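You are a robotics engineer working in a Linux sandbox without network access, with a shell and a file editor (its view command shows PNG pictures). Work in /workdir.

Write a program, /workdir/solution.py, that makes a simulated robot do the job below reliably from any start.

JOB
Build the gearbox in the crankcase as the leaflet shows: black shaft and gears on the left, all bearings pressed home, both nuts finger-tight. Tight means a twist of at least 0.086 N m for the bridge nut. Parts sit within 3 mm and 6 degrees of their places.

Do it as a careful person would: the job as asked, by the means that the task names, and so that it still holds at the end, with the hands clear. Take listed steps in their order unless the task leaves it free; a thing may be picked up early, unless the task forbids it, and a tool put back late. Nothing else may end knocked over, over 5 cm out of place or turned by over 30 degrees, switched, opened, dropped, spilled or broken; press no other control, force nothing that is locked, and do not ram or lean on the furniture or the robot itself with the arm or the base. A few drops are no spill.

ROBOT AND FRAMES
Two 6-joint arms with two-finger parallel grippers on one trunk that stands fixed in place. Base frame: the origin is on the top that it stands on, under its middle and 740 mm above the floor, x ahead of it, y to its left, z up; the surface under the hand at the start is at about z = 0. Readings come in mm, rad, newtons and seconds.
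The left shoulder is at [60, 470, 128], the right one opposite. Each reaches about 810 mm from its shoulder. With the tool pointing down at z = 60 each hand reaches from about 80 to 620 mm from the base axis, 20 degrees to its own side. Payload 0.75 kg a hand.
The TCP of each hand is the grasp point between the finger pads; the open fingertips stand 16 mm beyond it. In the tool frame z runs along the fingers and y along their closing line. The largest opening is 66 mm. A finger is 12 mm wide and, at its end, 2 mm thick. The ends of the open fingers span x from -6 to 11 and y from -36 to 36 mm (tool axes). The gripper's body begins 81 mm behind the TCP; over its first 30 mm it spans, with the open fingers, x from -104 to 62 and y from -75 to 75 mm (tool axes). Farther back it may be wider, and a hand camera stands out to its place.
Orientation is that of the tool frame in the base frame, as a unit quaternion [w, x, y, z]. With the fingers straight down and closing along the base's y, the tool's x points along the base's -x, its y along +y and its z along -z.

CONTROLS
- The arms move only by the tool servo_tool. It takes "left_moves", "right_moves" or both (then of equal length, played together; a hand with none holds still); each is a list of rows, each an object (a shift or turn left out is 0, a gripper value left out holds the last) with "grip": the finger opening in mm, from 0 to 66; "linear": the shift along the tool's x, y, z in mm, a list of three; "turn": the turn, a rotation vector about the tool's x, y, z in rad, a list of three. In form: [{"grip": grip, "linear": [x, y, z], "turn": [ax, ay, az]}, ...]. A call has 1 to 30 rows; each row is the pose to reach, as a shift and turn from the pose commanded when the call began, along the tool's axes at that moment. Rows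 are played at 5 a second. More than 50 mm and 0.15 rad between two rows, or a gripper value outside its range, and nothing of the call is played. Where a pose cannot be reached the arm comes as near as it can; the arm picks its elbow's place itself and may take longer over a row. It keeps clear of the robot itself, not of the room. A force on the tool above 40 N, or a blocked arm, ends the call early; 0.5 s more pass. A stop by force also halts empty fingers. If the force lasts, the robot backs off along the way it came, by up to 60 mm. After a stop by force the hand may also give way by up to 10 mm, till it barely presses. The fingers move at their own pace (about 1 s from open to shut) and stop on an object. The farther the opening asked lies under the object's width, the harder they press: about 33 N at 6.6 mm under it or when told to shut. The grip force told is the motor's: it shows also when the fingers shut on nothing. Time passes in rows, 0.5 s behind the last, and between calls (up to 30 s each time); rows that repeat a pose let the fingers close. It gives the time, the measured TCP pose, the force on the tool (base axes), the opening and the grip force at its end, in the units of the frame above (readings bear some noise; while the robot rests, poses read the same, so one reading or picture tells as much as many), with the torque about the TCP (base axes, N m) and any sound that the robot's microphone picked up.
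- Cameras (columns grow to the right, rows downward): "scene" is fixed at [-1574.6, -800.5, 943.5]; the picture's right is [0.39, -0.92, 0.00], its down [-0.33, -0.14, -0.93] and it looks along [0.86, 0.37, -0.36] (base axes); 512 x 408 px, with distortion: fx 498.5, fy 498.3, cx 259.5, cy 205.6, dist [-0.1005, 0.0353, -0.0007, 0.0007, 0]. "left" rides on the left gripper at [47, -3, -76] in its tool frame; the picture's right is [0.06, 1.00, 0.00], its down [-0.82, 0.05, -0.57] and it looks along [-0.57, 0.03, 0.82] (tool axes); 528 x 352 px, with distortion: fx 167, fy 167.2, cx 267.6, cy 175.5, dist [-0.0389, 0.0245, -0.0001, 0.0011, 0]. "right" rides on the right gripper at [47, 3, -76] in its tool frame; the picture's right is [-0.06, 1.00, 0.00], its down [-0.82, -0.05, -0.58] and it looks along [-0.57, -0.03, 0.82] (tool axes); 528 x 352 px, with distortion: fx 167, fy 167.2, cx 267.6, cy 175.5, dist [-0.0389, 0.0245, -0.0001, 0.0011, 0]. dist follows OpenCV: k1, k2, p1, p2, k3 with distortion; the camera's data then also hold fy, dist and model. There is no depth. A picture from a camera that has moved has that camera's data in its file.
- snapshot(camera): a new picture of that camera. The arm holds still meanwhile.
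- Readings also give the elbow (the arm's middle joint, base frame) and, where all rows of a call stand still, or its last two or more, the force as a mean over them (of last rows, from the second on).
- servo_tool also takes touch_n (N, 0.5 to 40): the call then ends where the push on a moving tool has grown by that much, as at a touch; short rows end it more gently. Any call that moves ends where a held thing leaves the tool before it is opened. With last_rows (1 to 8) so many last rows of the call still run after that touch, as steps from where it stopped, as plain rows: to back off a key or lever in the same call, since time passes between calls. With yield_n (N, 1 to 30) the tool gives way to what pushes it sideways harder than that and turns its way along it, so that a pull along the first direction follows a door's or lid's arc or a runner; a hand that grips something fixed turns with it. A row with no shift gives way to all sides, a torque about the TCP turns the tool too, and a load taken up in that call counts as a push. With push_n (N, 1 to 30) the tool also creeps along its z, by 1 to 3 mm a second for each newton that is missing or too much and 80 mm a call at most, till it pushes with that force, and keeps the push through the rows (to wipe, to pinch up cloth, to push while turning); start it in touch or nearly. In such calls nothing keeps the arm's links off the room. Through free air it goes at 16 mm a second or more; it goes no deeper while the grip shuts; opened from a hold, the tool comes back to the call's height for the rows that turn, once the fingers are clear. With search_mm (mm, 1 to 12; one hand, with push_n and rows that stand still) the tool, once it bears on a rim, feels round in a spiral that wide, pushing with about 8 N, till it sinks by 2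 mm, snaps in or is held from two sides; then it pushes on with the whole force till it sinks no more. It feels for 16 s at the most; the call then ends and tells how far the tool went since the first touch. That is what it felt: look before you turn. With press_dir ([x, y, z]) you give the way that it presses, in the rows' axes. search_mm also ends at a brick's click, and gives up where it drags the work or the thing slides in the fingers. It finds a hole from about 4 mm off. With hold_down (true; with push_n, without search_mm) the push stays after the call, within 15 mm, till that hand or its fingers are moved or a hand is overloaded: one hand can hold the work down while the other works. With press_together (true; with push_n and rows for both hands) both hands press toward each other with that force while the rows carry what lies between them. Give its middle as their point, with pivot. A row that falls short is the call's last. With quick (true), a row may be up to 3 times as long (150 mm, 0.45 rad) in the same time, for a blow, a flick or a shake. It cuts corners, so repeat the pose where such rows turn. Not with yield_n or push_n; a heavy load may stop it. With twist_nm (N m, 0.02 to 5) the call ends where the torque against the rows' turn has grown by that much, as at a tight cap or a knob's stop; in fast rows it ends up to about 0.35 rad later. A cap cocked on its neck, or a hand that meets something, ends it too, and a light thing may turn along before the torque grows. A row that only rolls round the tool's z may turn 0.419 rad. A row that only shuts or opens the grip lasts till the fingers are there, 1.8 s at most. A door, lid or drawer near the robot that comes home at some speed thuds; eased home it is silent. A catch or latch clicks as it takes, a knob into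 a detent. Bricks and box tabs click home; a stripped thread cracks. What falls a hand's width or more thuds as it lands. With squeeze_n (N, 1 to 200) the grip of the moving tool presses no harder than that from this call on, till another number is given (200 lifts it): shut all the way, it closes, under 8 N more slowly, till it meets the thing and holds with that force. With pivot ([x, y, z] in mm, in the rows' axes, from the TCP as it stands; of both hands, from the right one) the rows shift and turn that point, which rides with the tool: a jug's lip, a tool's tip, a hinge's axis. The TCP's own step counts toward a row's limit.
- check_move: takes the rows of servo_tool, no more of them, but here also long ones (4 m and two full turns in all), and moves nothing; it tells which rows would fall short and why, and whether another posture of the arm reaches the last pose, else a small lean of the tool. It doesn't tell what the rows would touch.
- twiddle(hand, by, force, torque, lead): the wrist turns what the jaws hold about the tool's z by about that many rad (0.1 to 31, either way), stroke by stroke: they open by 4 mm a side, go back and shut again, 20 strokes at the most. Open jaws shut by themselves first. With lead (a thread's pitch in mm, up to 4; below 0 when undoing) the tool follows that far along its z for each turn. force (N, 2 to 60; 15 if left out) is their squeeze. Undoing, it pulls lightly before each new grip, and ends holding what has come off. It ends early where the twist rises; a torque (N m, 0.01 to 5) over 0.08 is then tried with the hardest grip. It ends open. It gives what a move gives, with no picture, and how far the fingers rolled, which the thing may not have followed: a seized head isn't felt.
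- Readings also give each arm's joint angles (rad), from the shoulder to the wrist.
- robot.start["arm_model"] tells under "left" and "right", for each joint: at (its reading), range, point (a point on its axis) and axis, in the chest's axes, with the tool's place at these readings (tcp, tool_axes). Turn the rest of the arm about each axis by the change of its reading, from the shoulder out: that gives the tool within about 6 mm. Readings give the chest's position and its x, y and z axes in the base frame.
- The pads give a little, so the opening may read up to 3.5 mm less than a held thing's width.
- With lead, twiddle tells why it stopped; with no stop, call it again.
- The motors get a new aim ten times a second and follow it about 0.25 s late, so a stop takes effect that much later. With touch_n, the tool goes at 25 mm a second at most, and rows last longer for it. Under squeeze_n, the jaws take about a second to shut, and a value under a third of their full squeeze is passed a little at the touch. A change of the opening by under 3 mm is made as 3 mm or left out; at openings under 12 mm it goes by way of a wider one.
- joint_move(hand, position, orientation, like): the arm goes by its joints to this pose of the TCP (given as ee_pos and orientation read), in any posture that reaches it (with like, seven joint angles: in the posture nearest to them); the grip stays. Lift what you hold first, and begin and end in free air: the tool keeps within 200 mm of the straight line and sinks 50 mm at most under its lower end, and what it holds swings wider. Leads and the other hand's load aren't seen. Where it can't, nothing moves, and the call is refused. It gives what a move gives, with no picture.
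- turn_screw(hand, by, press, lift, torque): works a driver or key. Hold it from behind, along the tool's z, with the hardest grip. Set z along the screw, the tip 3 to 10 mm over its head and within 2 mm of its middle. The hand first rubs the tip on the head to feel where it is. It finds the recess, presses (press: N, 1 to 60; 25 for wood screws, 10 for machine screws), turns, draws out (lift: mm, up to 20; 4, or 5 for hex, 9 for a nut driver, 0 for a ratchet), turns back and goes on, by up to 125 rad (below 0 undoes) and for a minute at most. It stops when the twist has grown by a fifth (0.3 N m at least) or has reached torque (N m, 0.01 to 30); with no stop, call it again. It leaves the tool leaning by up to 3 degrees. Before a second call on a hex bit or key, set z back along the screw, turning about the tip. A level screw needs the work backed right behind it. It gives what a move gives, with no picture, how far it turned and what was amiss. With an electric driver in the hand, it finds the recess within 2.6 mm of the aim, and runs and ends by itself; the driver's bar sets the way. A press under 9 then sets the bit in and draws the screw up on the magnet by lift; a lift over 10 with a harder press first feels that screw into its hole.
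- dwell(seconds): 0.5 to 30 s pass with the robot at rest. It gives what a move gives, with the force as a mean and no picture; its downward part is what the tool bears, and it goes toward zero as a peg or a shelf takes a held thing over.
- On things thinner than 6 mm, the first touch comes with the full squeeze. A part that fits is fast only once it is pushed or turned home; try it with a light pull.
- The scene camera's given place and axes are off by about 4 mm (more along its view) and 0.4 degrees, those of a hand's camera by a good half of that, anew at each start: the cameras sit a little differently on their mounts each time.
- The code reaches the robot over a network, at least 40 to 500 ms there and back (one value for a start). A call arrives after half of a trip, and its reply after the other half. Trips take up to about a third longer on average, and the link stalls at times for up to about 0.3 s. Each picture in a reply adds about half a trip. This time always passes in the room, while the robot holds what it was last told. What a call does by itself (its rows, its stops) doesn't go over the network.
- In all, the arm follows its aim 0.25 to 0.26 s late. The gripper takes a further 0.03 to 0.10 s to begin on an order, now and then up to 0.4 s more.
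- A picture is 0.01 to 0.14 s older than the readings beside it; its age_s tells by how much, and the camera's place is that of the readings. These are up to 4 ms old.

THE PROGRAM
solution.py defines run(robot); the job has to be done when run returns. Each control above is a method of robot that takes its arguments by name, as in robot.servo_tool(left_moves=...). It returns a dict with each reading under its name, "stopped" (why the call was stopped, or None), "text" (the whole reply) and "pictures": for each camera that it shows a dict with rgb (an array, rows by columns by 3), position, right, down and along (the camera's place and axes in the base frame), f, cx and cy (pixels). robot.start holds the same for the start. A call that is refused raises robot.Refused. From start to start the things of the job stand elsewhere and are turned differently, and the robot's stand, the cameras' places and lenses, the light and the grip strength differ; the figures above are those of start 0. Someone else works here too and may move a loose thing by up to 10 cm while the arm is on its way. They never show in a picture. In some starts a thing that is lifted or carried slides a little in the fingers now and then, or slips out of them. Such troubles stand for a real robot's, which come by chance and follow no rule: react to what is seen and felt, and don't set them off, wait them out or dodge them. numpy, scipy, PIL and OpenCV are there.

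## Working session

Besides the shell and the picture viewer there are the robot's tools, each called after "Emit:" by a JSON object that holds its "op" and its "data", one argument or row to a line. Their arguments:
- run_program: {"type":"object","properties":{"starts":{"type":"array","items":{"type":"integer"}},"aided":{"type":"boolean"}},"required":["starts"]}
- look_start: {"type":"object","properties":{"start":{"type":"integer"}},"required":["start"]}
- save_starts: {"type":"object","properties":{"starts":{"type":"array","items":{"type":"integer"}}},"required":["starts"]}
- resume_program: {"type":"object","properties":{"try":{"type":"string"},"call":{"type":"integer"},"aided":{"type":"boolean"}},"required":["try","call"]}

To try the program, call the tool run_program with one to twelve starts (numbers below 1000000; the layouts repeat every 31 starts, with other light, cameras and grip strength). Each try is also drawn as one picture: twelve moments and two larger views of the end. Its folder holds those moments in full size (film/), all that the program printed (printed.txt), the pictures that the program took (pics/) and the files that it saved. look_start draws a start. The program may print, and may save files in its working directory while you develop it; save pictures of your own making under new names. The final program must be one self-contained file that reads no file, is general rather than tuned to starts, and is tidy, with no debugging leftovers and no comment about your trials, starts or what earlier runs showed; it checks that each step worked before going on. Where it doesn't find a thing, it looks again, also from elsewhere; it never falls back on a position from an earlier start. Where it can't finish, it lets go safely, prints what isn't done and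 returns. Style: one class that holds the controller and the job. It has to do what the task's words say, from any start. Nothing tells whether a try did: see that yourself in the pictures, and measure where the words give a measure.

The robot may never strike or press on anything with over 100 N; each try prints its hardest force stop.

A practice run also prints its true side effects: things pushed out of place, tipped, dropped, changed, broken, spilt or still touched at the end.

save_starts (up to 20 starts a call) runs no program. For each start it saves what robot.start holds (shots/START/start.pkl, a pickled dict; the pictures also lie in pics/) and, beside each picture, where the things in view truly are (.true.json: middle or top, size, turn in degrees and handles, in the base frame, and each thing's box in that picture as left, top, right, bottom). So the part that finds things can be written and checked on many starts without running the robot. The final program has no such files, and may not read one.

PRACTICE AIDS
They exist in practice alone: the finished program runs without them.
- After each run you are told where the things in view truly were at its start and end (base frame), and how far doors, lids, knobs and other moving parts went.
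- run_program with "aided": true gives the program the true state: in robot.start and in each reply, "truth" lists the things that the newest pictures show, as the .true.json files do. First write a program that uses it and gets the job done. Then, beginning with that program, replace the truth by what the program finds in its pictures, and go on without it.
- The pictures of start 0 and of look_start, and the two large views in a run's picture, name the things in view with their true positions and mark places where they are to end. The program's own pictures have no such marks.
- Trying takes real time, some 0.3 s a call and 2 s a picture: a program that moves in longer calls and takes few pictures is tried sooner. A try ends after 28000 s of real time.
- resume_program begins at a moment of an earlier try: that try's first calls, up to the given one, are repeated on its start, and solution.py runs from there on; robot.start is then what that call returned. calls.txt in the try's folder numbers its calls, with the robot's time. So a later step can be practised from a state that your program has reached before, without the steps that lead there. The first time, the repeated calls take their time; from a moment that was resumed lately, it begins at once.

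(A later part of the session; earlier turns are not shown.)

```bash
cd /workdir; cat src/30_vision.py
```

```text
def camera_of(picture):
    return pose(picture["position"], square([picture["right"], picture["down"], picture["along"]]))


def distort(lens, points):
    k1, k2, p1, p2, k3 = lens.distortion
    x, y = points[..., 0], points[..., 1]
    r = x * x + y * y
    gain = 1 + r * (k1 + r * (k2 + r * k3))
    return np.stack([x * gain + 2 * p1 * x * y + p2 * (r + 2 * x * x),
                     y * gain + p1 * (r + 2 * y * y) + 2 * p2 * x * y], -1)


def project(view, points):
    local = carry(invert(view.camera), points)
    flat = np.clip(local[..., :2] / np.maximum(local[..., 2:], 1e-3), -2.5, 2.5)
    return distort(view.lens, flat) * view.lens.focal + view.lens.centre


def sample(view, image, points, outside=0.0):
    pixels = project(view, points).astype(np.float32)
    return cv2.remap(image, pixels[..., 0], pixels[..., 1], cv2.INTER_CUBIC, borderValue=(outside,) * 3)


def in_sight(view, points):
    """Whether these points fall in the picture and clear of the fingers."""
    pixels = np.rint(project(view, points)).astype(int)
    rows, columns = view.clear.shape
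    return view.clear[pixels[..., 1].clip(0, rows - 1), pixels[..., 0].clip(0, columns - 1)]


def unscreened(view, points):
    """Whether none of the gearbox's parts stands between these points and the camera."""
    sights = points[:, None] + unit(view.camera[:3, 3] - points)[:, None] * np.arange(4, 110, 5)[:, None]
    centres = sights.mean(0)
    near = gaps_from(centres, view.screens).min(1) < np.linalg.norm(sights - centres, axis=2).max()
    return (gaps_from(sights, view.screens[near]) > 0).all((0, 2))


def rays_to(view, points):
    return unit(carry(invert(view.camera), points))


def on_plane(camera, rays, frame):
    """Where the camera's rays meet the frame's xy plane, in that frame."""
    local = invert(frame) @ camera
    rays = rays @ local[:3, :3].T
    return local[:3, 3] - rays * (local[2, 3] / rays[..., 2:])


def radii(half, step):
    return np.linalg.norm(grid((0, 0, 0), half, step), axis=2)


def correlate(image, kernel):
    return cv2.filter2D(image, -1, kernel.astype(np.float32), borderType=cv2.BORDER_CONSTANT)


def peaks(score, points, floor, apart):
    """The score's local maxima over the floor, best first, as (score, point) to a fraction of a cell."""
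    found = []
    is_peak = (score == ndimage.maximum_filter(score, apart)) & (score > floor)
    for i, j in np.argwhere(is_peak[1:-1, 1:-1]) + 1:
        point = points[i, j].copy()
        for di, dj in ((1, 0), (0, 1)):
            before, here, after = score[i - di, j - dj], score[i, j], score[i + di, j + dj]
            point += (points[i + di, j + dj] - points[i, j]) * (after - before) / (4 * here - 2 * before - 2 * after + 1e-6)
        found.append((float(score[i, j]), point))
    return sorted(found, key=lambda entry: -entry[0])


def channel(view, axis):
    return view.rgb @ np.float32(axis)


def log_colours(rgb):
    logs = np.log(rgb + 20)
    return np.dstack([logs.mean(2), logs[..., 0] - logs[..., 1], logs[..., 2] - logs[..., 1]])


def against_bench(rgb):
    """The picture's colours less those of the green bench around each pixel."""
    colours = log_colours(rgb)
    smooth = cv2.GaussianBlur(colours, (0, 0), 1.5)
    green = (smooth[..., 1] < -.08) & (smooth[..., 2] < -.04) & (smooth[..., 2] > -.45) & (smooth[..., 0] > 4.1)
    typical = np.median(colours[green], 0) if green.sum() > 300 else np.float32([4.9, -.14, -.15])
    bench = (np.abs(smooth - typical) < (.5, .06, .06)).all(2).astype(np.float32)[..., None]
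    weight = cv2.GaussianBlur(bench, (0, 0), 20)[..., None]
    return colours - (cv2.GaussianBlur(colours * bench, (0, 0), 20) + .02 * typical) / (weight + .02)


def likeness(colours, pattern, window):
    """At each cell: the cosine between the colours under the window and the pattern, and their ratio."""
    colours, pattern = colours * COLOUR_WEIGHT, pattern * COLOUR_WEIGHT * window[..., None]
    common = sum(correlate(np.ascontiguousarray(colours[..., k]), pattern[..., k]) for k in range(3))
    power = np.maximum(correlate((colours ** 2).sum(2), window), 1e-3)
    own = (pattern ** 2).sum()
    return common / np.sqrt(power * own), common / own


def tinted(colours, tint):
    return ((colours > tint[0]) & (colours < tint[1])).all(2).astype(np.float32)


def seen_from_above(view, points):
    return in_sight(view, points) & (unit(points - view.camera[:3, 3])[..., 2] < -.6)


def rings_in(view, names, centre, half, step=1.4):
    """The ringed parts that lie flat within a square, as (name, score, frame)."""
    points = grid(np.add(centre, 9 * Z), half + 36, step)
    colours, usable = sample(view, view.colours, points), seen_from_above(view, points)
    found = []
    for name in names:
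        kind = PARTS[name]
        distance = radii(kind.radius + 2, step)
        pattern = np.full(distance.shape + (3,), SHADE, np.float32)
        for radius, colour in kind.bands[::-1]:
            pattern[distance < radius] = colour
        window = distance < kind.radius + 2
        score, strength = likeness(colours, cv2.GaussianBlur(pattern, (0, 0), 1.1 / step), window)
        whole = correlate(usable.astype(np.float32), window / window.sum()) > .9
        for value, point in peaks(score * whole * (strength > .5), points, .76, 9):
            top = pose(np.add(centre, Z * kind.height))
            point = carry(top, on_plane(view.camera, rays_to(view, point), top))
            found.append((name, value, resting(kind, np.r_[point[:2], centre[2]])))
    kept = []
    for name, value, frame in sorted(found, key=lambda entry: -entry[1] - .002 * PARTS[entry[0]].radius):
        if all(np.linalg.norm(frame[:2, 3] - other[:2, 3]) > .8 * (PARTS[name].radius + PARTS[rival].radius)
               for rival, _, other in kept):
            kept.append((name, value, frame))
    return kept


def merit(view, points):
    """How well a view shows these points."""
    sight = points - view.camera[:3, 3]
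    distance = np.linalg.norm(sight, axis=-1)
    return in_sight(view, points) * np.maximum(-sight[..., 2] / distance - .5, 0) * (250 / distance) ** 2


def fuse(views, tint, points):
    """The share of the views in which these points have that tint; NaN where fewer than two show them."""
    total, weight, count = np.zeros((3,) + points.shape[:-1], np.float32)
    for view in views:
        near = np.ix_(*map(np.unique, np.nonzero(np.abs(points - view.camera[:3, 3]).max(2) < 380)))
        if points[near].size:
            worth = merit(view, points[near])
            total[near] += worth * sample(view, tinted(view.colours, tint), points[near])
            weight[near] += worth
            count[near] += worth > 0
    return np.where(count > 1, total / (weight + 1e-9), np.nan)


def cross_section(kind, frame, points):
    """The points' distances from a part; under zero within it."""
    if not kind.length:
        return gaps_to(points, solids_of(kind, frame))
    sides = ConvexHull(carry(frame, kind.face[:, :3])[:, :2]).equations
    return (points[..., :2] @ sides[:, :2].T + sides[:, 2]).max(-1)


def shapes_in(views, kind, tilt, points):
    """Where on a grid a part that rests at that tilt fills a patch of its tint, as (score, frame)."""
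    yaws = np.arange(0, 3.1 if kind.length else 6.2 if tilt else .1, np.pi / 24)
    stances = [resting(kind, 0 * Z, yaw, tilt) for yaw in yaws]
    rise, size = 2 * middle(kind, stances[0])[2], np.hypot(kind.length / 2 + kind.radius, kind.height / 2) + 8
    levels = np.linspace(0, rise, 1 + 2 * max(1, int(rise / 14)))[1::2]
    slices, found = np.array([fuse(views, kind.tint, points + Z * level) for level in levels]), []
    surely, maybe = np.nan_to_num(slices), np.nan_to_num(slices, nan=1)
    for stance in stances:
        cuts = cross_section(kind, stance, np.array([grid(Z * level, size, MAP_STEP) for level in levels]))
        inside, around = (cuts < 0) & (radii(size, MAP_STEP) >= (0 if tilt else kind.bore)), (cuts > 2.5) & (cuts < 7)
        score = sum(map(correlate, surely, inside / inside.sum())) - sum(map(correlate, maybe, around / around.sum()))
        if score.max() > .4:
            found += [(value, shifted(stance, point)) for value, point in peaks(score, points, .4, 13)]
    return found


def distinct(kind, shapes):
    """The shapes, best first, without those that are much like a better one."""
    kept = []
    for score, frame in sorted(shapes, key=lambda shape: -shape[0]):
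        if all(np.linalg.norm(middle(kind, frame) - middle(kind, other)) > 10 + kind.height / 4 or frame[:3, 2] @ other[:3, 2] < .5
               for other in kept):
            kept.append(frame)
            yield score, frame


def edges(view, image, points, normals, span):
    """For each point: how far along its normal the image rises most steeply, and how steeply."""
    steps = np.arange(-span, span + .1, .25)
    values = sample(view, image, points[:, None] + normals[:, None] * steps[:, None])
    slopes = ndimage.gaussian_filter1d(values, 1.3, axis=1, order=1, mode="nearest") * 4
    rows, best = np.arange(len(points)), slopes[:, 1:-1].argmax(1) + 1
    before, here, after = slopes[rows, best - 1], slopes[rows, best], slopes[rows, best + 1]
    offsets = steps[best] + .25 * (after - before) / np.maximum(4 * here - 2 * before - 2 * after, 1e-6)
    sound = (here >= before) & (here >= after) & in_sight(view, points)
    return np.where(sound, offsets, 0), np.where(sound, here, 0)


def ring_rays(view, ring, frame, span=1.75, count=32):
    """Rays to the middle line of a coloured ring that lies about in the frame's xy plane."""
    axis, inner, outer = ring
    image, spokes = channel(view, axis), circle(count) @ frame[:3, :3].T
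    inside, rise = edges(view, image, frame[:3, 3] + spokes * inner, spokes, span)
    outside, fall = edges(view, image, frame[:3, 3] + spokes * outer, -spokes, span)
    contrast = np.minimum(rise, fall)
    good = (contrast > max(3, .35 * np.percentile(contrast, 80))) & (np.abs(inside + outside) < 1.5)
    middle = (inner + inside + outer - outside) / 2
    return rays_to(view, frame[:3, 3] + spokes * middle[:, None])[good]


def robust(errors, scale):
    return 1 / np.sqrt(1 + (errors / scale) ** 2)


def plane_slopes(camera, points, normals, up=Z):
    """How points seen on a plane move along their normals when the camera shifts and turns."""
    sight = points - camera[:3, 3]
    along = normals - up * ((normals * sight).sum(1) / (sight @ up))[:, None]
    return np.c_[along, np.cross(sight, along)]


def fit_ring(view, ring, frame, restraint, spans=(2.5, 1.5, 1.5)):
    """The pose of a ring near the frame, and the share of it that shows there."""
    radius, start, change = (ring[1] + ring[2]) / 2, frame, np.zeros(6)
    for span in spans:
        rays = ring_rays(view, ring, frame, span)
        if len(rays) < 12:
            return frame, 0.0
        for _ in range(4):
            seen = on_plane(view.camera, rays, frame)
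            errors = np.linalg.norm(seen, axis=1) - radius
            along = plane_slopes(invert(frame) @ view.camera, seen, unit(seen))[:, :3]
            weights = robust(errors, .4) / .2
            slopes = np.r_[np.c_[along, np.cross(seen, along)] * weights[:, None], restraint]
            change += np.linalg.lstsq(slopes, np.r_[errors * weights, -restraint @ change], rcond=None)[0]
            frame = start @ pose(change[:3], turn(change[3:]))
    return frame, (np.abs(errors) < .45).sum() / 26


def meets(kind, eye, points):
    """Whether the lines of sight from the eye through these points meet a turned part (all in its frame)."""
    rays, hit = points - eye, np.zeros(points.shape[:-1], bool)
    nearest = -(rays[..., :2] @ eye[:2]) / (rays[..., :2] ** 2).sum(-1)
    for radius, top, bottom in sections(kind):
        ends = np.sort([(-depth - eye[2]) / (rays[..., 2] + 1e-9) for depth in (top, bottom)], 0)
        hit |= np.linalg.norm(eye[:2] + rays[..., :2] * np.clip(nearest, *ends)[..., None], axis=-1) < radius
    return hit


def turned_outline(kind, eye):
    """Points on a turned part's outline as the eye sees it, and their outward normals (all in its frame)."""
    marks, bearing = [], np.arctan2(eye[1], eye[0])
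    for radius, top, bottom in sections(kind):
        opened = np.arccos(min(1, radius / np.hypot(*eye[:2])))
        for side in (turn(Z * (bearing + opened))[:, 0], turn(Z * (bearing - opened))[:, 0]):
            marks += [np.r_[side * radius - Z * depth, side] for depth in np.arange(top + 1.5, bottom - 1, 2.5)]
        spokes = circle(int(3 * radius))
        for depth, way in ((top, Z), (bottom, -Z)):
            rim = spokes * radius - Z * depth
            across = unit(np.cross(np.cross(Z, spokes), rim - eye))
            marks += list(np.c_[rim, across * np.sign((across * (spokes + way)).sum(1))[:, None]])
    marks = np.array(marks)
    return marks[~meets(kind, eye, marks[:, :3] + .3 * marks[:, 3:]) & ~meets(kind, eye, marks[:, :3] + 2 * marks[:, 3:])]


def bore_outline(kind, eye):
    """The same for what shows through its bore."""
    spokes, depths = np.tile(circle(24), (2, 1)), np.repeat([.4, kind.height - .4], 24)
    rim = spokes * kind.bore - Z * depths[:, None]
    rays = rim - .3 * spokes - eye
    other_end = eye + rays * ((depths - kind.height - eye[2]) / rays[:, 2])[:, None]
    return np.c_[rim, unit(np.cross(np.cross(Z, spokes), rays))][np.linalg.norm(other_end[:, :2], axis=1) < kind.bore]


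def plate_outline(kind, eye):
    """The same for a plate: the foot of the walls that face the eye, and the top of the others."""
    normals = kind.face[:, 3:]
    points = kind.face[:, :3] - Z * kind.wall * (((eye - kind.face[:, :3]) * normals).sum(1) > 0)[:, None]
    return np.c_[points, unit(np.cross(np.cross(normals, Z), points - eye))]


def outline(view, kind, frame):
    eye = carry(invert(frame), view.camera[:3, 3])
    marks = turned_outline(kind, eye) if kind.face is None else plate_outline(kind, eye)
    if kind.bore:
        marks = np.r_[marks, bore_outline(kind, eye)]
    return carry(frame, marks[:, :3]), marks[:, 3:] @ frame[:3, :3].T


def shown_face(view, kind, frame):
    """The pose of that face of a ringed part which the view shows, if it shows one well."""
    facing = unit(view.camera[:3, 3] - middle(kind, frame)) @ frame[:3, 2]
    return frame @ pose(-Z * kind.height * (facing < 0)) if kind.rings and abs(facing) > .3 else None


def colour_edges(view, points, normals, span):
    """For each point: how far along its normal the colour changes most, and how much."""
    steps = np.arange(-span - .5, span + .6, .25)
    line = points[:, None] + normals[:, None] * steps[:, None]
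    rgb = sample(view, view.rgb, line).clip(0) + 20
    colours = rgb @ EDGE_AXES / rgb.mean((1, 2), keepdims=True)
    slopes = np.linalg.norm(ndimage.gaussian_filter1d(colours, 2, axis=1, order=1, mode="nearest"), axis=2) * 4
    best = (slopes * (1 - .3 * (steps / span) ** 2)).argmax(1).clip(1, len(steps) - 2)
    before, here, after = (slopes[np.arange(len(points)), best + k] for k in (-1, 0, 1))
    offsets = steps[best] + np.clip(.25 * (after - before) / np.maximum(4 * here - 2 * before - 2 * after, 1e-6), -.3, .3)
    return offsets, here * (np.abs(offsets) < span)


def outline_edges(view, kind, frame, span):
    """A row for each point of a part's outline that shows: how it moves with the part, the offset and the strength
    of the picture's edge there, and whether the part's tint lies within."""
    grain = max(1, np.linalg.norm(middle(kind, frame) - view.camera[:3, 3]) / 130)
    face = shown_face(view, kind, frame)
    if face is None:
        points, normals = outline(view, kind, frame)
        offsets, strength = colour_edges(view, points, normals * grain, span)
    else:
        (axis, inner, outer), spokes = kind.rings[0], circle(32) @ face[:3, :3].T
        points, spokes = face[:3, 3] + np.r_[spokes * inner, spokes * outer], np.r_[spokes, -spokes]
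        normals = unit(np.cross(np.cross(face[:3, 2], spokes), points - view.camera[:3, 3]))
        normals *= np.sign((normals * spokes).sum(1))[:, None]
        offsets, strength = edges(view, channel(view, axis) / view.rgb.mean(), points, normals * grain, span)
    filled = tinted(sample(view, view.colours, (points - 2 * normals)[None]), kind.tint)[0]
    shown = in_sight(view, points) & unscreened(view, points)
    points, normals = carry(invert(frame), points), normals @ frame[:3, :3] / grain
    return np.c_[normals, np.cross(points, normals), offsets, strength, filled][shown]


def fit_outline(views, kind, frame, restraint):
    """The pose near the frame at which a part's outline lies on the pictures' edges, and the share that does."""
    start, change = frame, np.zeros(6)
    for span in (4, 2.5, 1.5, 1.5) if len(views) == 1 else (6, 4, 2.5, 1.5, 1.5):
        rows = np.vstack([outline_edges(view, kind, frame, span) for view in views])
        if len(rows) < 12:
            return frame, 0.0
        slopes, (offsets, strength, filled), step = rows[:, :6], rows[:, 6:].T, np.zeros(6)
        for _ in range(5):
            misses = offsets - slopes @ step
            weights = np.clip(strength / .08 - .2, 0, 1) * robust(misses, span / 4) ** 2
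            step += np.linalg.lstsq(np.r_[slopes * weights[:, None], restraint],
                                    np.r_[misses * weights, -restraint @ (change + step)], rcond=None)[0]
        change += step
        frame = start @ pose(change[:3], turn(change[3:]))
    good, normals = (np.abs(misses) < .6) & (strength > .06), slopes[:, :3]
    some, whole = (part.T @ part + .2 * np.eye(3) for part in (normals[good], normals))
    weakest_way = np.linalg.eigvals(np.linalg.solve(whole, some)).real.min()
    return frame, (good.mean() + weakest_way) / 2 * min(1, .3 + filled.mean())


def restraint_of(frame, spread, pivot):
    """What a shift and turn in the frame cost, the spread being along and about the pivot's axes."""
    local = invert(pivot) @ frame
    rows = np.kron(np.eye(2), local[:3, :3])
    rows[:3, 3:] = np.cross(local[:3, 3], local[:3, :3].T).T
    return rows / np.array(spread)[:, None]


def best_fit(views, kind, frames, spread, pivot=None):
    """The pose of a part that is about in one of these frames, and how well it fits.

    Poses far beyond the spread, or from frames after the first, have to fit clearly better."""
    if kind is PARTS["sprocket"]:
        frames = [frame @ pose(axes=turn(Z * quarter * np.pi / 26)) for frame in frames for quarter in (0, 1, -1, 2)]
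    fits = []
    for index, (frame, slack) in enumerate([(frames[0], 1)] + [(frame, 5) for frame in frames]):
        restraint = restraint_of(frame, spread, pose(frame[:3, 3]) if pivot is None else pivot) / slack
        if kind.rings and len(views) == 1 and unit(carry(invert(frame), views[0].camera[:3, 3]))[2] > .45:
            fitted, share = max((fit_ring(views[0], ring, frame, restraint) for ring in kind.rings), key=lambda fit: fit[1])
        else:
            fitted, share = fit_outline(views, kind, frame, restraint)
        fits.append((share - .1 * min(index, 2), fitted, share))
    return max(fits, key=lambda fit: fit[0])[1:]


def measure(view, kind, frames, spread, pivot=None):
    """That pose, if it fits well enough, else None."""
    fitted, share = best_fit([view], kind, frames, spread, pivot)
    return fitted if share > .42 else None


def agreement(views, kind, frame, spread):
    """A part's pose, put right in the clearest of the views, and how well two of them bear it out."""
    clearest = sorted(views, key=lambda view: -merit(view, middle(kind, frame)))[:4]
    fitted, _ = best_fit(clearest, kind, [frame], spread)
    return fitted, sum(sorted(best_fit([view], kind, [fitted], SAME)[1] for view in clearest)[-2:]) / 2


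def telling_image(view, kind):
    """The picture in the colour of a part's ring, or its colours and where they are the part's; NaN on the fingers."""
    if kind.rings:
        image = channel(view, kind.rings[0][0]) / view.rgb.mean()
    else:
        image = np.dstack([view.colours * COLOUR_WEIGHT, tinted(view.colours, kind.tint)])
    image = cv2.GaussianBlur(image, (0, 0), .8)
    image[~view.clear] = np.nan
    return image


def prominence(view, image, kind, frame, shifts):
    """How clearly a part's ring or outline stands out in that image, for each shift of its frame."""
    if kind.rings:
        face, (_, inner, outer) = shown_face(view, kind, frame), kind.rings[0]
        if face is None:
            return np.zeros(len(shifts))
        ring, *beside = (sample(view, image, shifts[:, None] + carry(face, circle(16) * radius))
                         for radius in ((inner + outer) / 2, inner - 2, outer + 2))
        return np.nan_to_num(np.clip((ring - np.maximum(*beside)) / .2, -.3, 1)).mean(1)
    points, normals = (marks[np.linspace(0, len(marks) - 1, 24, dtype=int)] for marks in outline(view, kind, frame))
    inside, outside = (sample(view, image, shifts[:, None] + points + normals * step) for step in (-1.8, 2.5))
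    contrast = np.minimum(np.linalg.norm((inside - outside)[..., :3], axis=2) / .3, 1)
    return np.nan_to_num(contrast * inside[..., 3] * (1 - outside[..., 3] / 2)).mean(1)


def strays_in(views, kind, point, half, solids, posts):
    """Where within half of a point a part shows that has come to rest on the solids or on a post, as (score, frame)."""
    size = half + np.hypot(kind.radius + kind.length / 2, kind.height / 2)
    cells = grid(point * (1, 1, 0), size, VOXEL)[:, :, None] + Z * np.arange(-10, 165, VOXEL)[:, None]
    within = (np.abs(cells - point)[..., :2].max(-1) < half) & (cells[..., 2] > 0) & (cells[..., 2] < 140)
    bulky = solids[(solids[:, 15] > 9) | (solids[:, 14] < 6) | (solids[:, 12] > 0)]
    gaps = np.array([gaps_to(layer, np.r_[bulky, [solid(pose(), 3000, 100)]]) for layer in cells])
    on_post = np.linalg.norm(cells[..., None, :2] - posts[:, :2], axis=-1).min(-1) < VOXEL
    images, found = [telling_image(view, kind) for view in views], []
    for stance in stances(kind):
        free = within.copy()
        for *offset, size in np.unique(np.rint(carry_balls(stance, balls_of(kind)) / (VOXEL, VOXEL, VOXEL, 1)), axis=0):
            free &= np.roll(gaps > size - 1.3, -np.array(offset, int), (0, 1, 2))
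        places = cells[free & (on_post | ~np.roll(free, 1, 2))]
        tiles = (places[:, :2] - cells[0, 0, 0, :2]) // 90 @ (1, 100)
        for tile in (places[tiles == number] for number in np.unique(tiles)):
            centre = tile.mean(0)
            scores = [prominence(view, image, kind, shifted(stance, centre), tile - centre) for view, image in zip(views, images)]
            score = np.sort(scores, 0)[-3:].mean(0)
            found.append((score.max(), shifted(stance, tile[score.argmax()])))
    return found


def dark_dots(view, centre, half, floor=.78):
    """Bolt holes: dark dots on a light ground, on the level of the centre."""
    points, distance = grid(centre, half + 7, .6), radii(6, .6)
    grey = sample(view, channel(view, LIGHT), points)
    window = distance < 6
    dot = cv2.GaussianBlur((distance > 2.6).astype(np.float32), (0, 0), 1.2)
    dot = (dot - dot[window].mean()) * window
    mean = correlate(grey, window / window.sum())
    spread = np.sqrt(np.maximum(correlate(grey * grey, window) - mean ** 2 * window.sum(), 1))
    common = correlate(grey, dot)
    score = common / spread / np.linalg.norm(dot) * (common / (dot ** 2).sum() > .3 * mean + 10)
    inside = (np.abs(points - centre).max(2) < half + .7) & in_sight(view, points)
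    return [point for _, point in peaks(score * inside, points, floor, 13)]


def refine_camera(view, rays, points, spread):
    """The camera's pose that puts the rays on the points, within spread of its present one; the misses."""
    change, level = np.zeros(6), pose(Z * points[0, 2])
    for _ in range(8):
        camera = nudged(view.camera, change)
        seen = carry(level, on_plane(camera, rays, level))
        misses = np.linalg.norm(seen - points, axis=1)
        weights = np.tile(robust(misses, max(.4, 2 * np.median(misses))) / .2, 2)
        slopes = np.vstack([plane_slopes(camera, seen, np.tile(axis, (len(seen), 1))) for axis in (X, Y)])
        errors = (points - seen)[:, :2].T.ravel()
        change += np.linalg.lstsq(np.r_[slopes * weights[:, None], np.diag(1 / np.array(spread))],
                                  np.r_[errors * weights, -change / spread], rcond=None)[0]
    return nudged(view.camera, change), misses


def match_bolt_holes(view, centre, half):
    """Finds the crankcase's pattern of holes unaided: its rough frame and {hole number: ray}, or None."""
    dots = np.array(dark_dots(view, np.r_[centre[:2], RIM_Z], half)[:40]).reshape(-1, 3)
    seen, model = dots[:, :2] @ (1, 1j), BOLT_HOLES @ (1, 1j)
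    guesses = []
    for a, b in zip(*np.triu_indices(len(model), 1)):
        scales = (seen[None] - seen[:, None]) / (model[b] - model[a])
        for i, j in np.argwhere((np.abs(np.log(np.abs(scales) + 1e-9)) < .25) & (np.abs(np.angle(scales)) < .8)):
            gaps = np.abs((model - model[a])[:, None] * scales[i, j] + seen[i] - seen)
            guesses.append((np.exp(-(gaps.min(1) / 9) ** 2).sum(), gaps))
    for _, gaps in sorted(guesses, key=lambda guess: -guess[0])[:8]:
        holes = np.flatnonzero(gaps.min(1) < 14)
        if len(holes) < 5:
            continue
        matches = gaps.argmin(1)[holes]
        scale, origin = np.polyfit(model[holes], seen[matches], 1)
        case = pose((origin.real, origin.imag, 0), turn(Z * np.angle(scale)))
        rays = rays_to(view, dots[matches])
        _, misses = refine_camera(view, rays, bolt_holes(case)[holes], [40] * 3 + [.15] * 3)
        if (misses < .8).sum() >= 5:
            return case, {hole: ray for hole, ray, miss in zip(holes, rays, misses) if miss < .8}
    return None


def bolt_holes(case):
    return carry(case, np.c_[BOLT_HOLES, np.full(len(BOLT_HOLES), RIM_Z)])


def track_bolt_holes(view, case, reach):
    """{hole number: ray} for the holes that show within reach of where they should."""
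    rays = {}
    for number, hole in enumerate(bolt_holes(case)):
        sight = hole - view.camera[:3, 3]
        if unit(sight)[2] < -.5 and np.linalg.norm(sight) < 380 and in_sight(view, hole):
            dots = dark_dots(view, hole, reach)
            if dots:
                rays[number] = rays_to(view, dots[0])
    return rays


def clear_of_fingers(view):
    mask = np.ones(view.rgb.shape[:2], np.uint8)
    tool = view.camera @ invert(true_mount(view.arm))
    for corners in fingers(view.width):
        for section in (corners[:8], corners[4:12], corners[8:]):
            hull = cv2.convexHull(project(view, carry(tool, section)).astype(np.float32))
            cv2.fillConvexPoly(mask, np.rint(hull).astype(np.int32), 0)
    mask[[0, -1]] = mask[:, [0, -1]] = 0
    return cv2.erode(mask, np.ones((5, 5), np.uint8)) > 0


class Failure(Exception):
    """A step that did not work, and how many of its attempts that uses up."""

    def __init__(self, text, weight=1):
        super().__init__(text)
        self.weight = weight
```

```bash
cd /workdir; cat src/40_motion.py src/45_routes.py src/50_survey.py src/52_finding.py
```

```text
class Gearbox:
    """The controller of the two arms, and the job."""

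    def __init__(self, robot):
        self.robot = robot
        self.arms = [self.new_arm(side) for side in ("left", "right")]
        self.case, self.snapped = None, False
        self.things, self.fitted, self.sightings, self.duds, self.leads = [], [], [], [], {}
        self.far_bench, self.walls = np.zeros(FAR_BENCH.shape[:2]), []
        self.note(robot.start)
        for arm in self.arms:
            arm.command = arm.angles.copy()
            arm.mount = invert(chain(arm, arm.angles)[0]) @ camera_of(robot.start["pictures"][arm.side])

    # Moving.

    def new_arm(self, side):
        model, chest = self.robot.start["arm_model"][side], np.round(self.robot.start["chest position"])
        points = np.array(model["point"])[JOINTS] + chest
        return Record(side=side, sign=1 if side == "left" else -1, axes=unit(np.array(model["axis"])[JOINTS]),
                      points=points, zero=np.array(model["at"])[JOINTS], limits=np.array(model["range"])[JOINTS],
                      tool=pose(model["tcp"] + chest, square(model["tool_axes"])), shoulder=points[1],
                      calibration=np.zeros(len(CALIBRATION_SPREAD)), held=None, load=None, way=None, parked=False,
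                      sense=np.sign(np.dot(model["axis"][6], model["tool_axes"][2])), tip=TIP * Z, ways=np.zeros(6), steps=0, fix=pose(), midline=0.0)

    def note(self, reply):
        """Takes over a reply's readings; the tool's pose gives steadier angles than the joints' own."""
        for arm in self.arms:
            w, x, y, z = reply[arm.side + "_orientation"]
            tool = pose(reply[arm.side + "_ee_pos"], Rotation.from_quat([x, y, z, w]).as_matrix())
            angles = np.array(reply[arm.side + "_joint angles"])[JOINTS]
            solved = solve_chain(arm, tool, angles)
            arm.angles = angles if solved is None else solved
            arm.width = reply[arm.side + "_gripper_width"]
            arm.force = np.array(reply[arm.side + "_wrist_force"])

    def call(self, control, **arguments):
        self.reply = getattr(self.robot, control)(**arguments)
        self.note(self.reply)
        self.snapped |= "snap" in self.reply["text"]
        return self.reply["stopped"]

    def play(self, arm, waypoints, grip=None, rest=1, stride=45.0, **options):
        """Commands the arm through these joint angles; gives the reason if it was stopped."""
        path, arm.steps = [arm.command], 0
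        for goal in waypoints:
            path += list(np.linspace(path[-1], goal, rows_between(arm, path[-1], goal, stride) + 1)[1:])
        path = path[1:] or path
        for first in range(0, len(path), 20):
            chunk = path[first:first + 20] + [path[-1]] * (rest if first + 20 >= len(path) else 0)
            origin = invert(chain(arm, arm.command)[0])
            steps = [origin @ chain(arm, angles)[0] for angles in chunk]
            rows = [{"linear": step[:3, 3].tolist(), "turn": turn_vector(step[:3, :3]).tolist()} for step in steps]
            if grip is not None:
                rows = [dict(row, grip=float(grip)) for row in rows]
            stopped = self.call("servo_tool", **{arm.side + "_moves": rows}, **options)
            arm.command = arm.angles.copy() if stopped else chunk[-1]
            if arm.load and arm.width < PARTS[arm.load.name].width - 5:
                raise Failure(f"the {self.lose(arm).name} slipped in the fingers")
            if stopped:
                return stopped
        return None

    def roll(self, arm, *angles, pace=.4, **options):
        """Turns the hand about its own axis to one angle after the other; gives the reason if it was stopped."""
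        rows = [{"turn": [0, 0, part]} for start, end in zip((0, *angles), angles)
                for part in np.linspace(start, end, 2 + int(abs(end - start) / pace))[1:].tolist()]
        stopped = self.call("servo_tool", **{arm.side + "_moves": rows + rows[-1:]}, **options)
        arm.command = arm.angles.copy() if stopped else arm.command + np.eye(6)[5] * angles[-1] * arm.sense
        return stopped

    def reach(self, arm, goal):
        angles = joint_angles(arm, goal, 15)
        if angles is None:
            raise Failure(f"the {arm.side} arm is at the end of its reach")
        return angles

    def shift(self, arm, goal, force=(0, 0, 0), via=(), **options):
        """Moves to the goal, each joint being commanded past it by its friction and by what the force takes."""
        angles, start = self.reach(arm, goal), via[-1] if len(via) else arm.angles
        tool, axes, points = chain(arm, angles)
        load = twists(axes, points, tool[:3, 3])[:3].T @ force / STIFFNESS
        ahead = angles + load - start
        lead = np.sign(ahead) * DEAD_BAND * (np.abs(ahead) > STILL)
        return self.play(arm, [*via, start + lead, angles + load + lead], **options)

    def steer(self, arm, goal, via=(), **options):
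        """A move in free air, after which the way that each joint went tells where its command lies."""
        start = via[-1] if len(via) else arm.angles
        stopped = self.shift(arm, goal, via=via, **options)
        if not stopped and np.linalg.norm(arm.force * (.5, .5, 1)) > CONTACT:
            return "blocked"
        if not stopped:
            arm.ways = np.sign(arm.angles - start) * (np.abs(arm.angles - start) > 2 * STILL)
            arm.command = arm.angles + np.where(arm.ways, arm.ways * DEAD_BAND,
                                                np.clip(arm.command - arm.angles, -DEAD_BAND, DEAD_BAND))
        return stopped

    def lower(self, arm, goal, *heights, **options):
        """Comes down to these heights over the goal, step by step, and gives how far it is off the last.

        The joints keep their ways, so that their slack stays the same and the scatter of the steps averages out.
        Waist and shoulder would lose a small turn in their friction; the other joints make up for them."""
        for height in heights:
            stop, start, steps = shifted(goal, Z * height), arm.angles, min(arm.steps + 1, 4)
            angles, shoulder = self.reach(arm, stop), self.reach(arm, goal)[1] - start[1]
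            still = np.zeros(6, bool)
            still[0] = abs(angles[0] - start[0]) < (1.5 if steps == 1 else 4) * DEAD_BAND[0]
            still[1] = shoulder > -3 * DEAD_BAND[1] and (angles[1] < start[1] if arm.ways[1] > 0 else shoulder < DEAD_BAND[1])
            tool, axes, points = chain(arm, angles + arm.calibration[5:11])
            slopes = twists(axes, points, carry(tool, arm.tip)) * np.array([1, 1, 1, 20, 20, 20])[:, None]
            angles[~still] += np.linalg.lstsq(slopes[:, ~still], slopes @ ((angles - start) * still), rcond=None)[0]
            ways = np.where(np.abs(angles - start) > REVERSAL, np.sign(angles - start), arm.ways)
            ways[1] = 1 if shoulder > -3 * DEAD_BAND[1] else -1
            arm.ways = np.where(still, arm.ways, ways)
            held = np.r_[(arm.command[0] + start[0]) / 2, arm.command[1:]]
            self.play(arm, [np.where(still, held, angles + ways * DEAD_BAND)], **{"stride": 10, **options})
            going = ((arm.angles - start) * ways > 2 * STILL) & ~still
            slack = arm.command - arm.angles
            error = ways * going * DEAD_BAND - slack
            arm.command = np.where(going | (DEAD_BAND < DEAD_BAND[0]), arm.command + error / np.r_[1, [steps] * 5],
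                                   arm.angles + np.clip(slack, -DEAD_BAND, DEAD_BAND))
            arm.steps = steps
        return carry(self.tool(arm), arm.tip) - carry(stop, arm.tip)

    # Keeping clear.

    def fixtures(self):
        """The solids of the robot and the gearbox."""
        found = [solid(pose(600 * Z), 50, 600)] + ([] if self.case is None else case_solids(self.case))
        for arm in self.arms:
            foot = arm.shoulder * (1, 1, 0)
            found += [solid(pose(foot + 75 * Z), 115, 75), solid(pose(foot + 190 * Z), 85, 190)]
        return found + [body for thing in self.fitted for body in solids_of(PARTS[thing.name], thing.frame)]

    def solids(self, skip=None, walls=True):
        """All that stands on the bench, as far as it is known."""
        found = self.fixtures() + self.walls * walls
        for thing in self.things:
            if thing is not skip and not any(thing is arm.load for arm in self.arms):
                found += solids_of(PARTS[thing.name], thing.frame)
        return np.array(found)

    def shape(self, arm, grip=None):
        """Balls that fill the hand and its load, in the tool's frame, while the fingers move to that opening."""
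        if arm.load:
            return np.r_[hand_balls(arm.width), carry_balls(arm.held, balls_of(PARTS[arm.load.name]))]
        grip = arm.width if grip is None else grip
        return np.vstack([hand_balls(width) for width in np.linspace(grip, arm.width, 1 + int((abs(grip - arm.width) + 17) / 20))])

    def raised(self, arm, angles, height):
        """The joint angles with the hand and its load over that height, drawn in if need be."""
        tool = true_tool(arm, angles)
        balls = carry_balls(tool, self.shape(arm))
        rise = max(0, height - (balls[:, 2] - balls[:, 3]).min())
        inward = unit((arm.shoulder - tool[:3, 3]) * (1, 1, 0))
        for drawn in range(0, 200, 20):
            found = joint_angles(arm, shifted(tool, Z * rise + inward * drawn))
            if found is not None:
                return found
        return angles

    def home(self, arm):
        return tool_pose(arm.shoulder * (1, 1, 0) + (270, -40 * arm.sign, 265), 0)

    def route(self, arm, angles, gap, heights):
        """The stops of the lowest way to these joint angles that keeps its margin, which is less next to its ends."""
        def spare(via):
            stops = [arm.angles, *via, angles]
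            path = np.vstack([np.linspace(a, b, 2 + rows_between(arm, a, b, 18)) for a, b in zip(stops, stops[1:])])
            gaps, places = np.array([gap(posture) for posture in path]), np.array([chain(arm, at)[0][:2, 3] for at in path])
            margins = [gaps[end] - 2 + .15 * np.linalg.norm(places - places[end], axis=1) for end in (0, -1)]
            return (gaps - np.minimum(MARGIN, np.min(margins, 0))).min()

        routes = [[]] if len(heights) > 1 else []
        for height in heights:
            up, over = self.raised(arm, arm.angles, height), self.raised(arm, angles, height)
            routes += [[up], [over], [up, over]] if len(heights) > 1 else [[up, over]]
        routes.append([up, joint_angles(arm, self.home(arm)), over])
        via = next((route for route in routes if spare(route) > 0), None)
        return [stop for stop in (max(routes, key=spare) if via is None else via) for _ in range(2)]

    def travel(self, arm, goal, grip=None, room=-np.inf):
        """Goes to a pose if it has that room, by a high way if the low one proves blocked; tells whether it did."""
        angles, shape = joint_angles(arm, goal), self.shape(arm, grip)
        solids = np.r_[self.solids(), [solid(pose(), 3000, 100)]]

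        def gap(posture):
            return clearance(arm_balls(arm, posture, shape), solids)

        if angles is None or gap(angles) < room:
            return False
        for other in self.arms:
            if other is not arm and not other.parked:
                self.park(other)
        arm.parked = False
        return any(not self.steer(arm, goal, via=self.route(arm, angles, gap, heights), rest=3, grip=grip)
                   for heights in (ROUTE_HEIGHTS, ROUTE_HEIGHTS[-1:]))

    def park(self, arm):
        arm.parked = True
        self.travel(arm, self.home(arm))
        arm.parked = True

    # Looking and calibrating.

    def look(self, arm):
        """A new picture of the arm's camera, with where that camera truly is."""
        picture = self.robot.snapshot(camera=arm.side)["pictures"][arm.side]
        angles = solve_chain(arm, camera_of(picture) @ invert(arm.mount), arm.angles)
        if angles is not None:
            arm.angles = angles
        lens = Record(focal=np.array([picture["f"], picture["fy"]]), centre=np.array([picture["cx"], picture["cy"]]),
                      distortion=picture["dist"])
        rgb = np.asarray(picture["rgb"], np.float32)
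        view = Record(arm=arm, angles=arm.angles, width=arm.width, camera=true_camera(arm, arm.angles)[0], lens=lens, rgb=rgb,
                      colours=against_bench(rgb), screens=np.array(self.fixtures()))
        view.clear = clear_of_fingers(view)
        return view

    def look_from(self, arm, position, yaw, lean=0.0, roll=0.0):
        goal = tool_pose(position, yaw, lean) @ pose(axes=turn(X * roll))
        return self.look(arm) if self.travel(arm, goal) else None

    def record(self, view, marks, rays):
        """Keeps rays to bolt holes (by number) or parts for the calibration, and fits it anew."""
        if marks:
            self.sightings.append(Record(arm=view.arm, angles=view.angles, marks=marks, rays=np.array(rays)))
            self.calibrate()
            view.camera = true_camera(view.arm, view.angles)[0]

    def calibrate(self):
        """Fits both arms' errors and the places of the crankcase and the parts to all the sightings."""
        size = len(CALIBRATION_SPREAD)
        parts = {id(mark): mark for seen in self.sightings for mark in seen.marks if isinstance(mark, Record)}
        columns = {key: 2 * size + 3 + 2 * index for index, key in enumerate(parts)}
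        spread = np.r_[CALIBRATION_SPREAD, CALIBRATION_SPREAD, np.full(3 + 2 * len(parts), 1e3)]
        for scale in (8, 2, .8, .8):
            normal, pull = np.diag(spread ** -2), np.zeros(len(spread))
            pull[:2 * size] = -np.concatenate([arm.calibration for arm in self.arms]) / spread[:2 * size] ** 2
            holes = bolt_holes(self.case)
            for seen in self.sightings:
                camera, slopes = true_camera(seen.arm, seen.angles)
                points = np.array([mark.frame[:3, 3] if id(mark) in parts else holes[mark] for mark in seen.marks])
                rays = seen.rays @ camera[:3, :3].T
                hits = camera[:3, 3] + rays * ((points[:, 2] - camera[2, 3]) / rays[:, 2])[:, None]
                doubt = np.linalg.norm(hits - camera[:3, 3], axis=1) / -rays[:, 2] / 900 + .15
                weights = robust(np.linalg.norm(points - hits, axis=1), scale * doubt / .4) / doubt
                for axis in (0, 1):
                    rows, first = np.zeros((len(points), len(spread))), 0 if seen.arm is self.arms[0] else size
                    rows[:, first:first + size] = plane_slopes(camera, hits, np.eye(3)[[axis] * len(hits)]) @ slopes
                    for row, mark, point in zip(rows, seen.marks, points):
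                        if id(mark) in parts:
                            row[columns[id(mark)] + axis] = -1
                        else:
                            row[2 * size + axis] = -1
                            row[2 * size + 2] = -np.cross(Z, point - self.case[:3, 3])[axis]
                    rows *= weights[:, None]
                    normal += rows.T @ rows
                    pull += rows.T @ ((points - hits)[:, axis] * weights)
            change = np.linalg.solve(normal, pull)
            for index, arm in enumerate(self.arms):
                arm.calibration = arm.calibration + change[index * size:(index + 1) * size]
            x, y, yaw = change[2 * size:2 * size + 3]
            self.case = nudged(self.case, np.array([x, y, 0, 0, 0, yaw]))
            for key, part in parts.items():
                part.frame = shifted(part.frame, np.r_[change[columns[key]:columns[key] + 2], 0])

    def sight_case(self, view):
        """Records the bolt holes that show in the view; gives their number."""
        if self.case is not None and sum(seen.arm is view.arm for seen in self.sightings) >= 3:
            rays = track_bolt_holes(view, self.case, 8)
        else:
            centre = np.r_[CASE_AHEAD, view.camera[1, 3], 0] if self.case is None else self.case[:3, 3]
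            match = match_bolt_holes(view, centre, 230)
            if match is None:
                return 0
            rays = match[1]
            if self.case is None:
                self.case = match[0]
        self.record(view, list(rays), list(rays.values()))
        return len(rays)

    def sight_rings(self, view):
        """Lists the ringed parts that show in the view, and records them."""
        found = self.list_rings(view, RINGED)
        self.record(view, [thing for thing, _ in found], [rays_to(view, frame[:3, 3]) for _, frame in found])

    def find_case(self, arm):
        """Scans along the bench till the crankcase's holes show."""
        first = [] if self.case is None else [self.case[1, 3]] * 2
        for index, side in enumerate(first + [arm.sign * side for side in (60, -60, 180, 0, 120, -120, 260, -180)]):
            for swing in (-.6, .9):
                view = self.look_at(np.array([CASE_AHEAD, side, RIM_Z]), arm.sign * swing * (1 + index % 2), [arm], 150)
                if view and self.sight_case(view):
                    return True
        return False

    def survey(self, arm):
        """Views of the crankcase and of the arm's half of the bench, with the wrist turned all ways."""
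        if not self.find_case(arm):
            raise Failure("the crankcase was not found")
        views = []
        for ahead, side, swing, lean, roll in CASE_STANDS + BENCH_STANDS:
            if (ahead, side, swing, lean, roll) in CASE_STANDS:
                point = carry(self.case, (ahead, arm.sign * side, RIM_Z))
                view = self.look_at(point, arm.sign * swing, [arm], 135, lean, arm.sign * roll)
            else:
                view = self.look_from(arm, (ahead, arm.sign * side, 170), arm.sign * swing, lean, arm.sign * roll)
            if view:
                self.sight_case(view)
                self.sight_rings(view)
                views.append(view)
        return views

    # Finding the parts.

    def sight_bench(self, view):
        """Puts up walls where the far side of the bench is hidden, as by the leaflet."""
        seen = in_sight(view, FAR_BENCH) & (np.linalg.norm(FAR_BENCH - view.camera[:3, 3], axis=2) < 500)
        self.far_bench += seen * (sample(view, tinted(view.colours, BENCH_TINT), FAR_BENCH) - .4)
        hidden = ndimage.binary_opening(self.far_bench <= 0, np.ones((4, 17)))
        fronts, self.walls = np.where(hidden.any(0), hidden.argmax(0), -9), []
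        for run in np.split(np.arange(len(fronts)), np.flatnonzero(np.abs(np.diff(fronts)) > 3) + 1):
            if len(run) > 8 and fronts[run[0]] >= 0:
                x, y, _ = FAR_BENCH[fronts[run], run].T
                foot = pose((x.mean(), y.mean(), 0), turn(-Z * np.polyfit(y, x, 1)[0]) @ turn(Y * LEAFLET_LEAN))
                self.walls.append(solid(foot @ pose((22, 0, 310)), 5, 310, 55, np.ptp(y) + 5))

    def doubts(self, name, frame):
        """How often a part was thought to be in this place and was not."""
        return sum(dud == name and np.linalg.norm(middle(PARTS[name], frame) - place) < 10 for dud, place in self.duds)

    def vacant(self, name, frame):
        """Whether a part could be in this place, which nothing else takes up."""
        return gaps_to(middle(PARTS[name], frame), self.solids(walls=False)) > 0 and not self.doubts(name, frame)

    def list_rings(self, view, names):
        """Enters those of these ringed parts that show in the view into the list; gives each with its pose as seen."""
        found = []
        for name, _, guess in rings_in(view, names, view.camera[:3, 3] * (1, 1, 0), min(300, 1.2 * view.camera[2, 3])):
            frame = measure(view, PARTS[name], [guess], FLAT)
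            if frame is not None:
                alike = [thing for thing in self.loose(name) if np.linalg.norm(thing.frame[:3, 3] - frame[:3, 3]) < 25]
                if not alike and self.vacant(name, frame):
                    alike = [thing_of(name, frame)]
                    self.things += alike
                found += [(thing, frame) for thing in alike[:1]]
        return found

    def guesses(self, views, name, points):
        """Lists of (score, frame) for a part, the likelier ways for it to stand first, each with its spread."""
        kind = PARTS[name]
        if "shaft" in name:
            yield FLAT, [(.6, resting(kind, carry(board.frame, (x, 0, 0)) * (1, 1, 0) + BOARD_FOOT * Z))
                         for board in self.loose("board") for x in (-BOARD_HOLE, BOARD_HOLE)]
        yield FLAT, shapes_in(views, kind, 0, points)
        if "shaft" in name:
            yield ASKEW, [shape for raised in (0, .25) for shape in shapes_in(views, kind, side_tilt(kind) - raised, points)]

    def list_shapes(self, views, name, points):
        """Enters the missing parts of that name into the list, if their silhouettes show on a grid of the bench.

        Gives the places where they show less clearly."""
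        kind, fits = PARTS[name], []
        for spread, shapes in self.guesses(views, name, points):
            for score, frame in islice((shape for shape in distinct(kind, shapes) if self.vacant(name, shape[1])), 10):
                frame, share = agreement(views, kind, frame, spread)
                fits.append((share + score / 2, frame))
                DEBUG.append((name, score, share, frame))
            fits.sort(key=lambda fit: -fit[0])
            for score, frame in fits:
                if score > kind.sure and self.missing(name) and self.vacant(name, frame):
                    self.things.append(thing_of(name, frame))
            if not self.missing(name):
                break
        return [middle(kind, frame) * (1, 1, 0) for _, frame in distinct(kind, fits) if self.vacant(name, frame)]

    def loose(self, name):
        return [thing for thing in self.things if thing.name == name]

    def missing(self, name):
        return PARTS[name].count > sum(thing.name == name for thing in self.things + self.fitted)

    def forget(self, thing, dud=False):
        """Takes a thing off the list; the search for it will begin at its last place."""
        place = middle(PARTS[thing.name], thing.frame)
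        self.things = [other for other in self.things if other is not thing]
        self.leads[thing.name] = [place * (1, 1, 0)]
        self.duds += [(thing.name, place)] * dud

    def look_at(self, point, swing=0.0, arms=None, height=155, lean=0.0, roll=0.0):
        """A view from over a point, from the side that swing chooses; None where no arm gets there."""
        for arm in arms or sorted(self.arms, key=lambda arm: np.linalg.norm(point - arm.shoulder)):
            x, y, _ = point - arm.shoulder
            for more, turned in ((0, 0), (.25, 0), (0, 1), (0, -1), (.5, 0), (.75, 0), (.5, -swing)):
                goal = tool_pose(point, np.arctan2(y, x), lean + more) @ pose(axes=turn(X * roll) @ turn(-Z * (swing + turned)))
                if self.travel(arm, goal @ pose(-Z * height / np.cos(lean + more)), grip=OPEN, room=10):
                    return self.look(arm)
        return None

    def look_round(self, point, heights):
        """Views of a point from all sides, from the first of the heights that has room and as slantwise as can be."""
        views, arms = [], sorted(self.arms, key=lambda arm: np.linalg.norm(point - arm.shoulder))
        for yaw in np.arange(-2.5, 2.6, 1.25):
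            for height, arm, lean in product(heights, arms, (.4, .2, 0, -.25)):
                if self.travel(arm, tool_pose(point, yaw, lean) @ pose(-Z * height), grip=OPEN, room=12):
                    views.append(self.sight_site(arm))
                    break
        return views

    def strays(self, name, point, half, heights, guesses=()):
        """The likeliest poses of a part within half of a point, however it lies there, as (score, frame)."""
        kind, views, fits = PARTS[name], self.look_round(point, heights), []
        if len(views) > 1:
            found = strays_in(views, kind, point, half, self.solids(walls=False), posts_of(self.case))
            for score, frame in [*guesses, *islice(distinct(kind, found), 10)]:
                frame, share = agreement(views, kind, frame, ANYHOW)
                fits.append((share + score / 2, righted(kind, frame)))
                DEBUG.append((name, score, share, frame))
        return [fit for fit in distinct(kind, fits) if self.doubts(name, fit[1]) < 3]

    def examine(self, name, guess):
        """Looks closely at where a part seems to be, and lists it as it lies."""
        kind = PARTS[name]
        fits = self.strays(name, middle(kind, guess), 18, np.array([70, 110, 150]) + kind.height / 2, [(.7, guess)])
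        if not fits or fits[0][0] < 1:
            self.duds.append((name, middle(kind, guess)))
            return
        frame = fits[0][1]
        centre, foot = middle(kind, frame), lowest(kind, frame)
        if tilt_of(frame) < .15 and foot < 3:
            self.things.append(thing_of(name, resting(kind, centre * (1, 1, 0), heading(frame))))
        elif np.linalg.norm((posts_of(self.case) - centre)[:, :2], axis=1).min() < 8:
            self.things.append(thing_of(name, frame, rise=max(20, 140 - foot)))
        else:
            self.things.append(thing_of(name, frame, rise=55, slant=True) if foot > 20 else thing_of(name, frame))

    def scan(self, name, points, swings):
        """Looks from over these points for parts that lie on the bench as they should."""
        views = []
        for point, swing in product(points, swings):
            view = self.missing(name) and self.look_at(point, swing)
            if view:
                views.append(view)
                self.sight_bench(view)
                self.list_rings(view, list(filter(self.missing, RINGED)))
                if not PARTS[name].rings:
                    known = len(self.things)
                    self.list_shapes(views[-6:], name, grid(point, 260, MAP_STEP))
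                    self.things, fresh = self.things[:known], self.things[known:]
                    for thing in fresh:
                        self.examine(name, thing.frame)

    def hunt(self, name, points):
        """Looks round these points for parts that have fallen and lie anyhow."""
        for point in points:
            if self.missing(name):
                for score, frame in self.strays(name, point * (1, 1, 0) + RIM_Z * Z, 125, (140, 170))[:3]:
                    if score > .55 and self.missing(name):
                        self.examine(name, frame)

    def search(self, name):
        """Looks for the missing parts of that name, first where they are likely to be; tells whether all were found."""
        likely, crankcase = self.leads.get(name, []), carry(self.case, 45 * X)
        centre = likely[0] if self.fitted and likely else crankcase

        def bench(step):
            points = [point for point in grid((320, 0, 0), 680, step).reshape(-1, 3) if 70 < point[0] < 600]
            return sorted(points, key=lambda point: np.linalg.norm(point - centre))

        self.scan(name, likely, (.8, -.8, 2.2))
        self.hunt(name, [point for point in likely if np.linalg.norm(point - crankcase) > 110] + [crankcase] * bool(likely))
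        self.scan(name, bench(170), (.8, -.8))
        self.hunt(name, bench(225))
        return not self.missing(name)

    def take_stock(self, views):
        """Lists the parts without rings that show in these views of the whole bench."""
        for view in views:
            view.camera = true_camera(view.arm, view.angles)[0]
            self.sight_bench(view)
        bench = grid((350, 0, 0), 760, MAP_STEP)
        for name in SHAPED:
            self.leads[name] = self.list_shapes(views, name, bench[np.abs(bench[:, 0, 0] - 350) < 330])[:2]

    def explore(self):
        """Calibrates the arms and lists what lies on the bench."""
        self.take_stock([view for arm in self.arms for view in self.survey(arm)])
```

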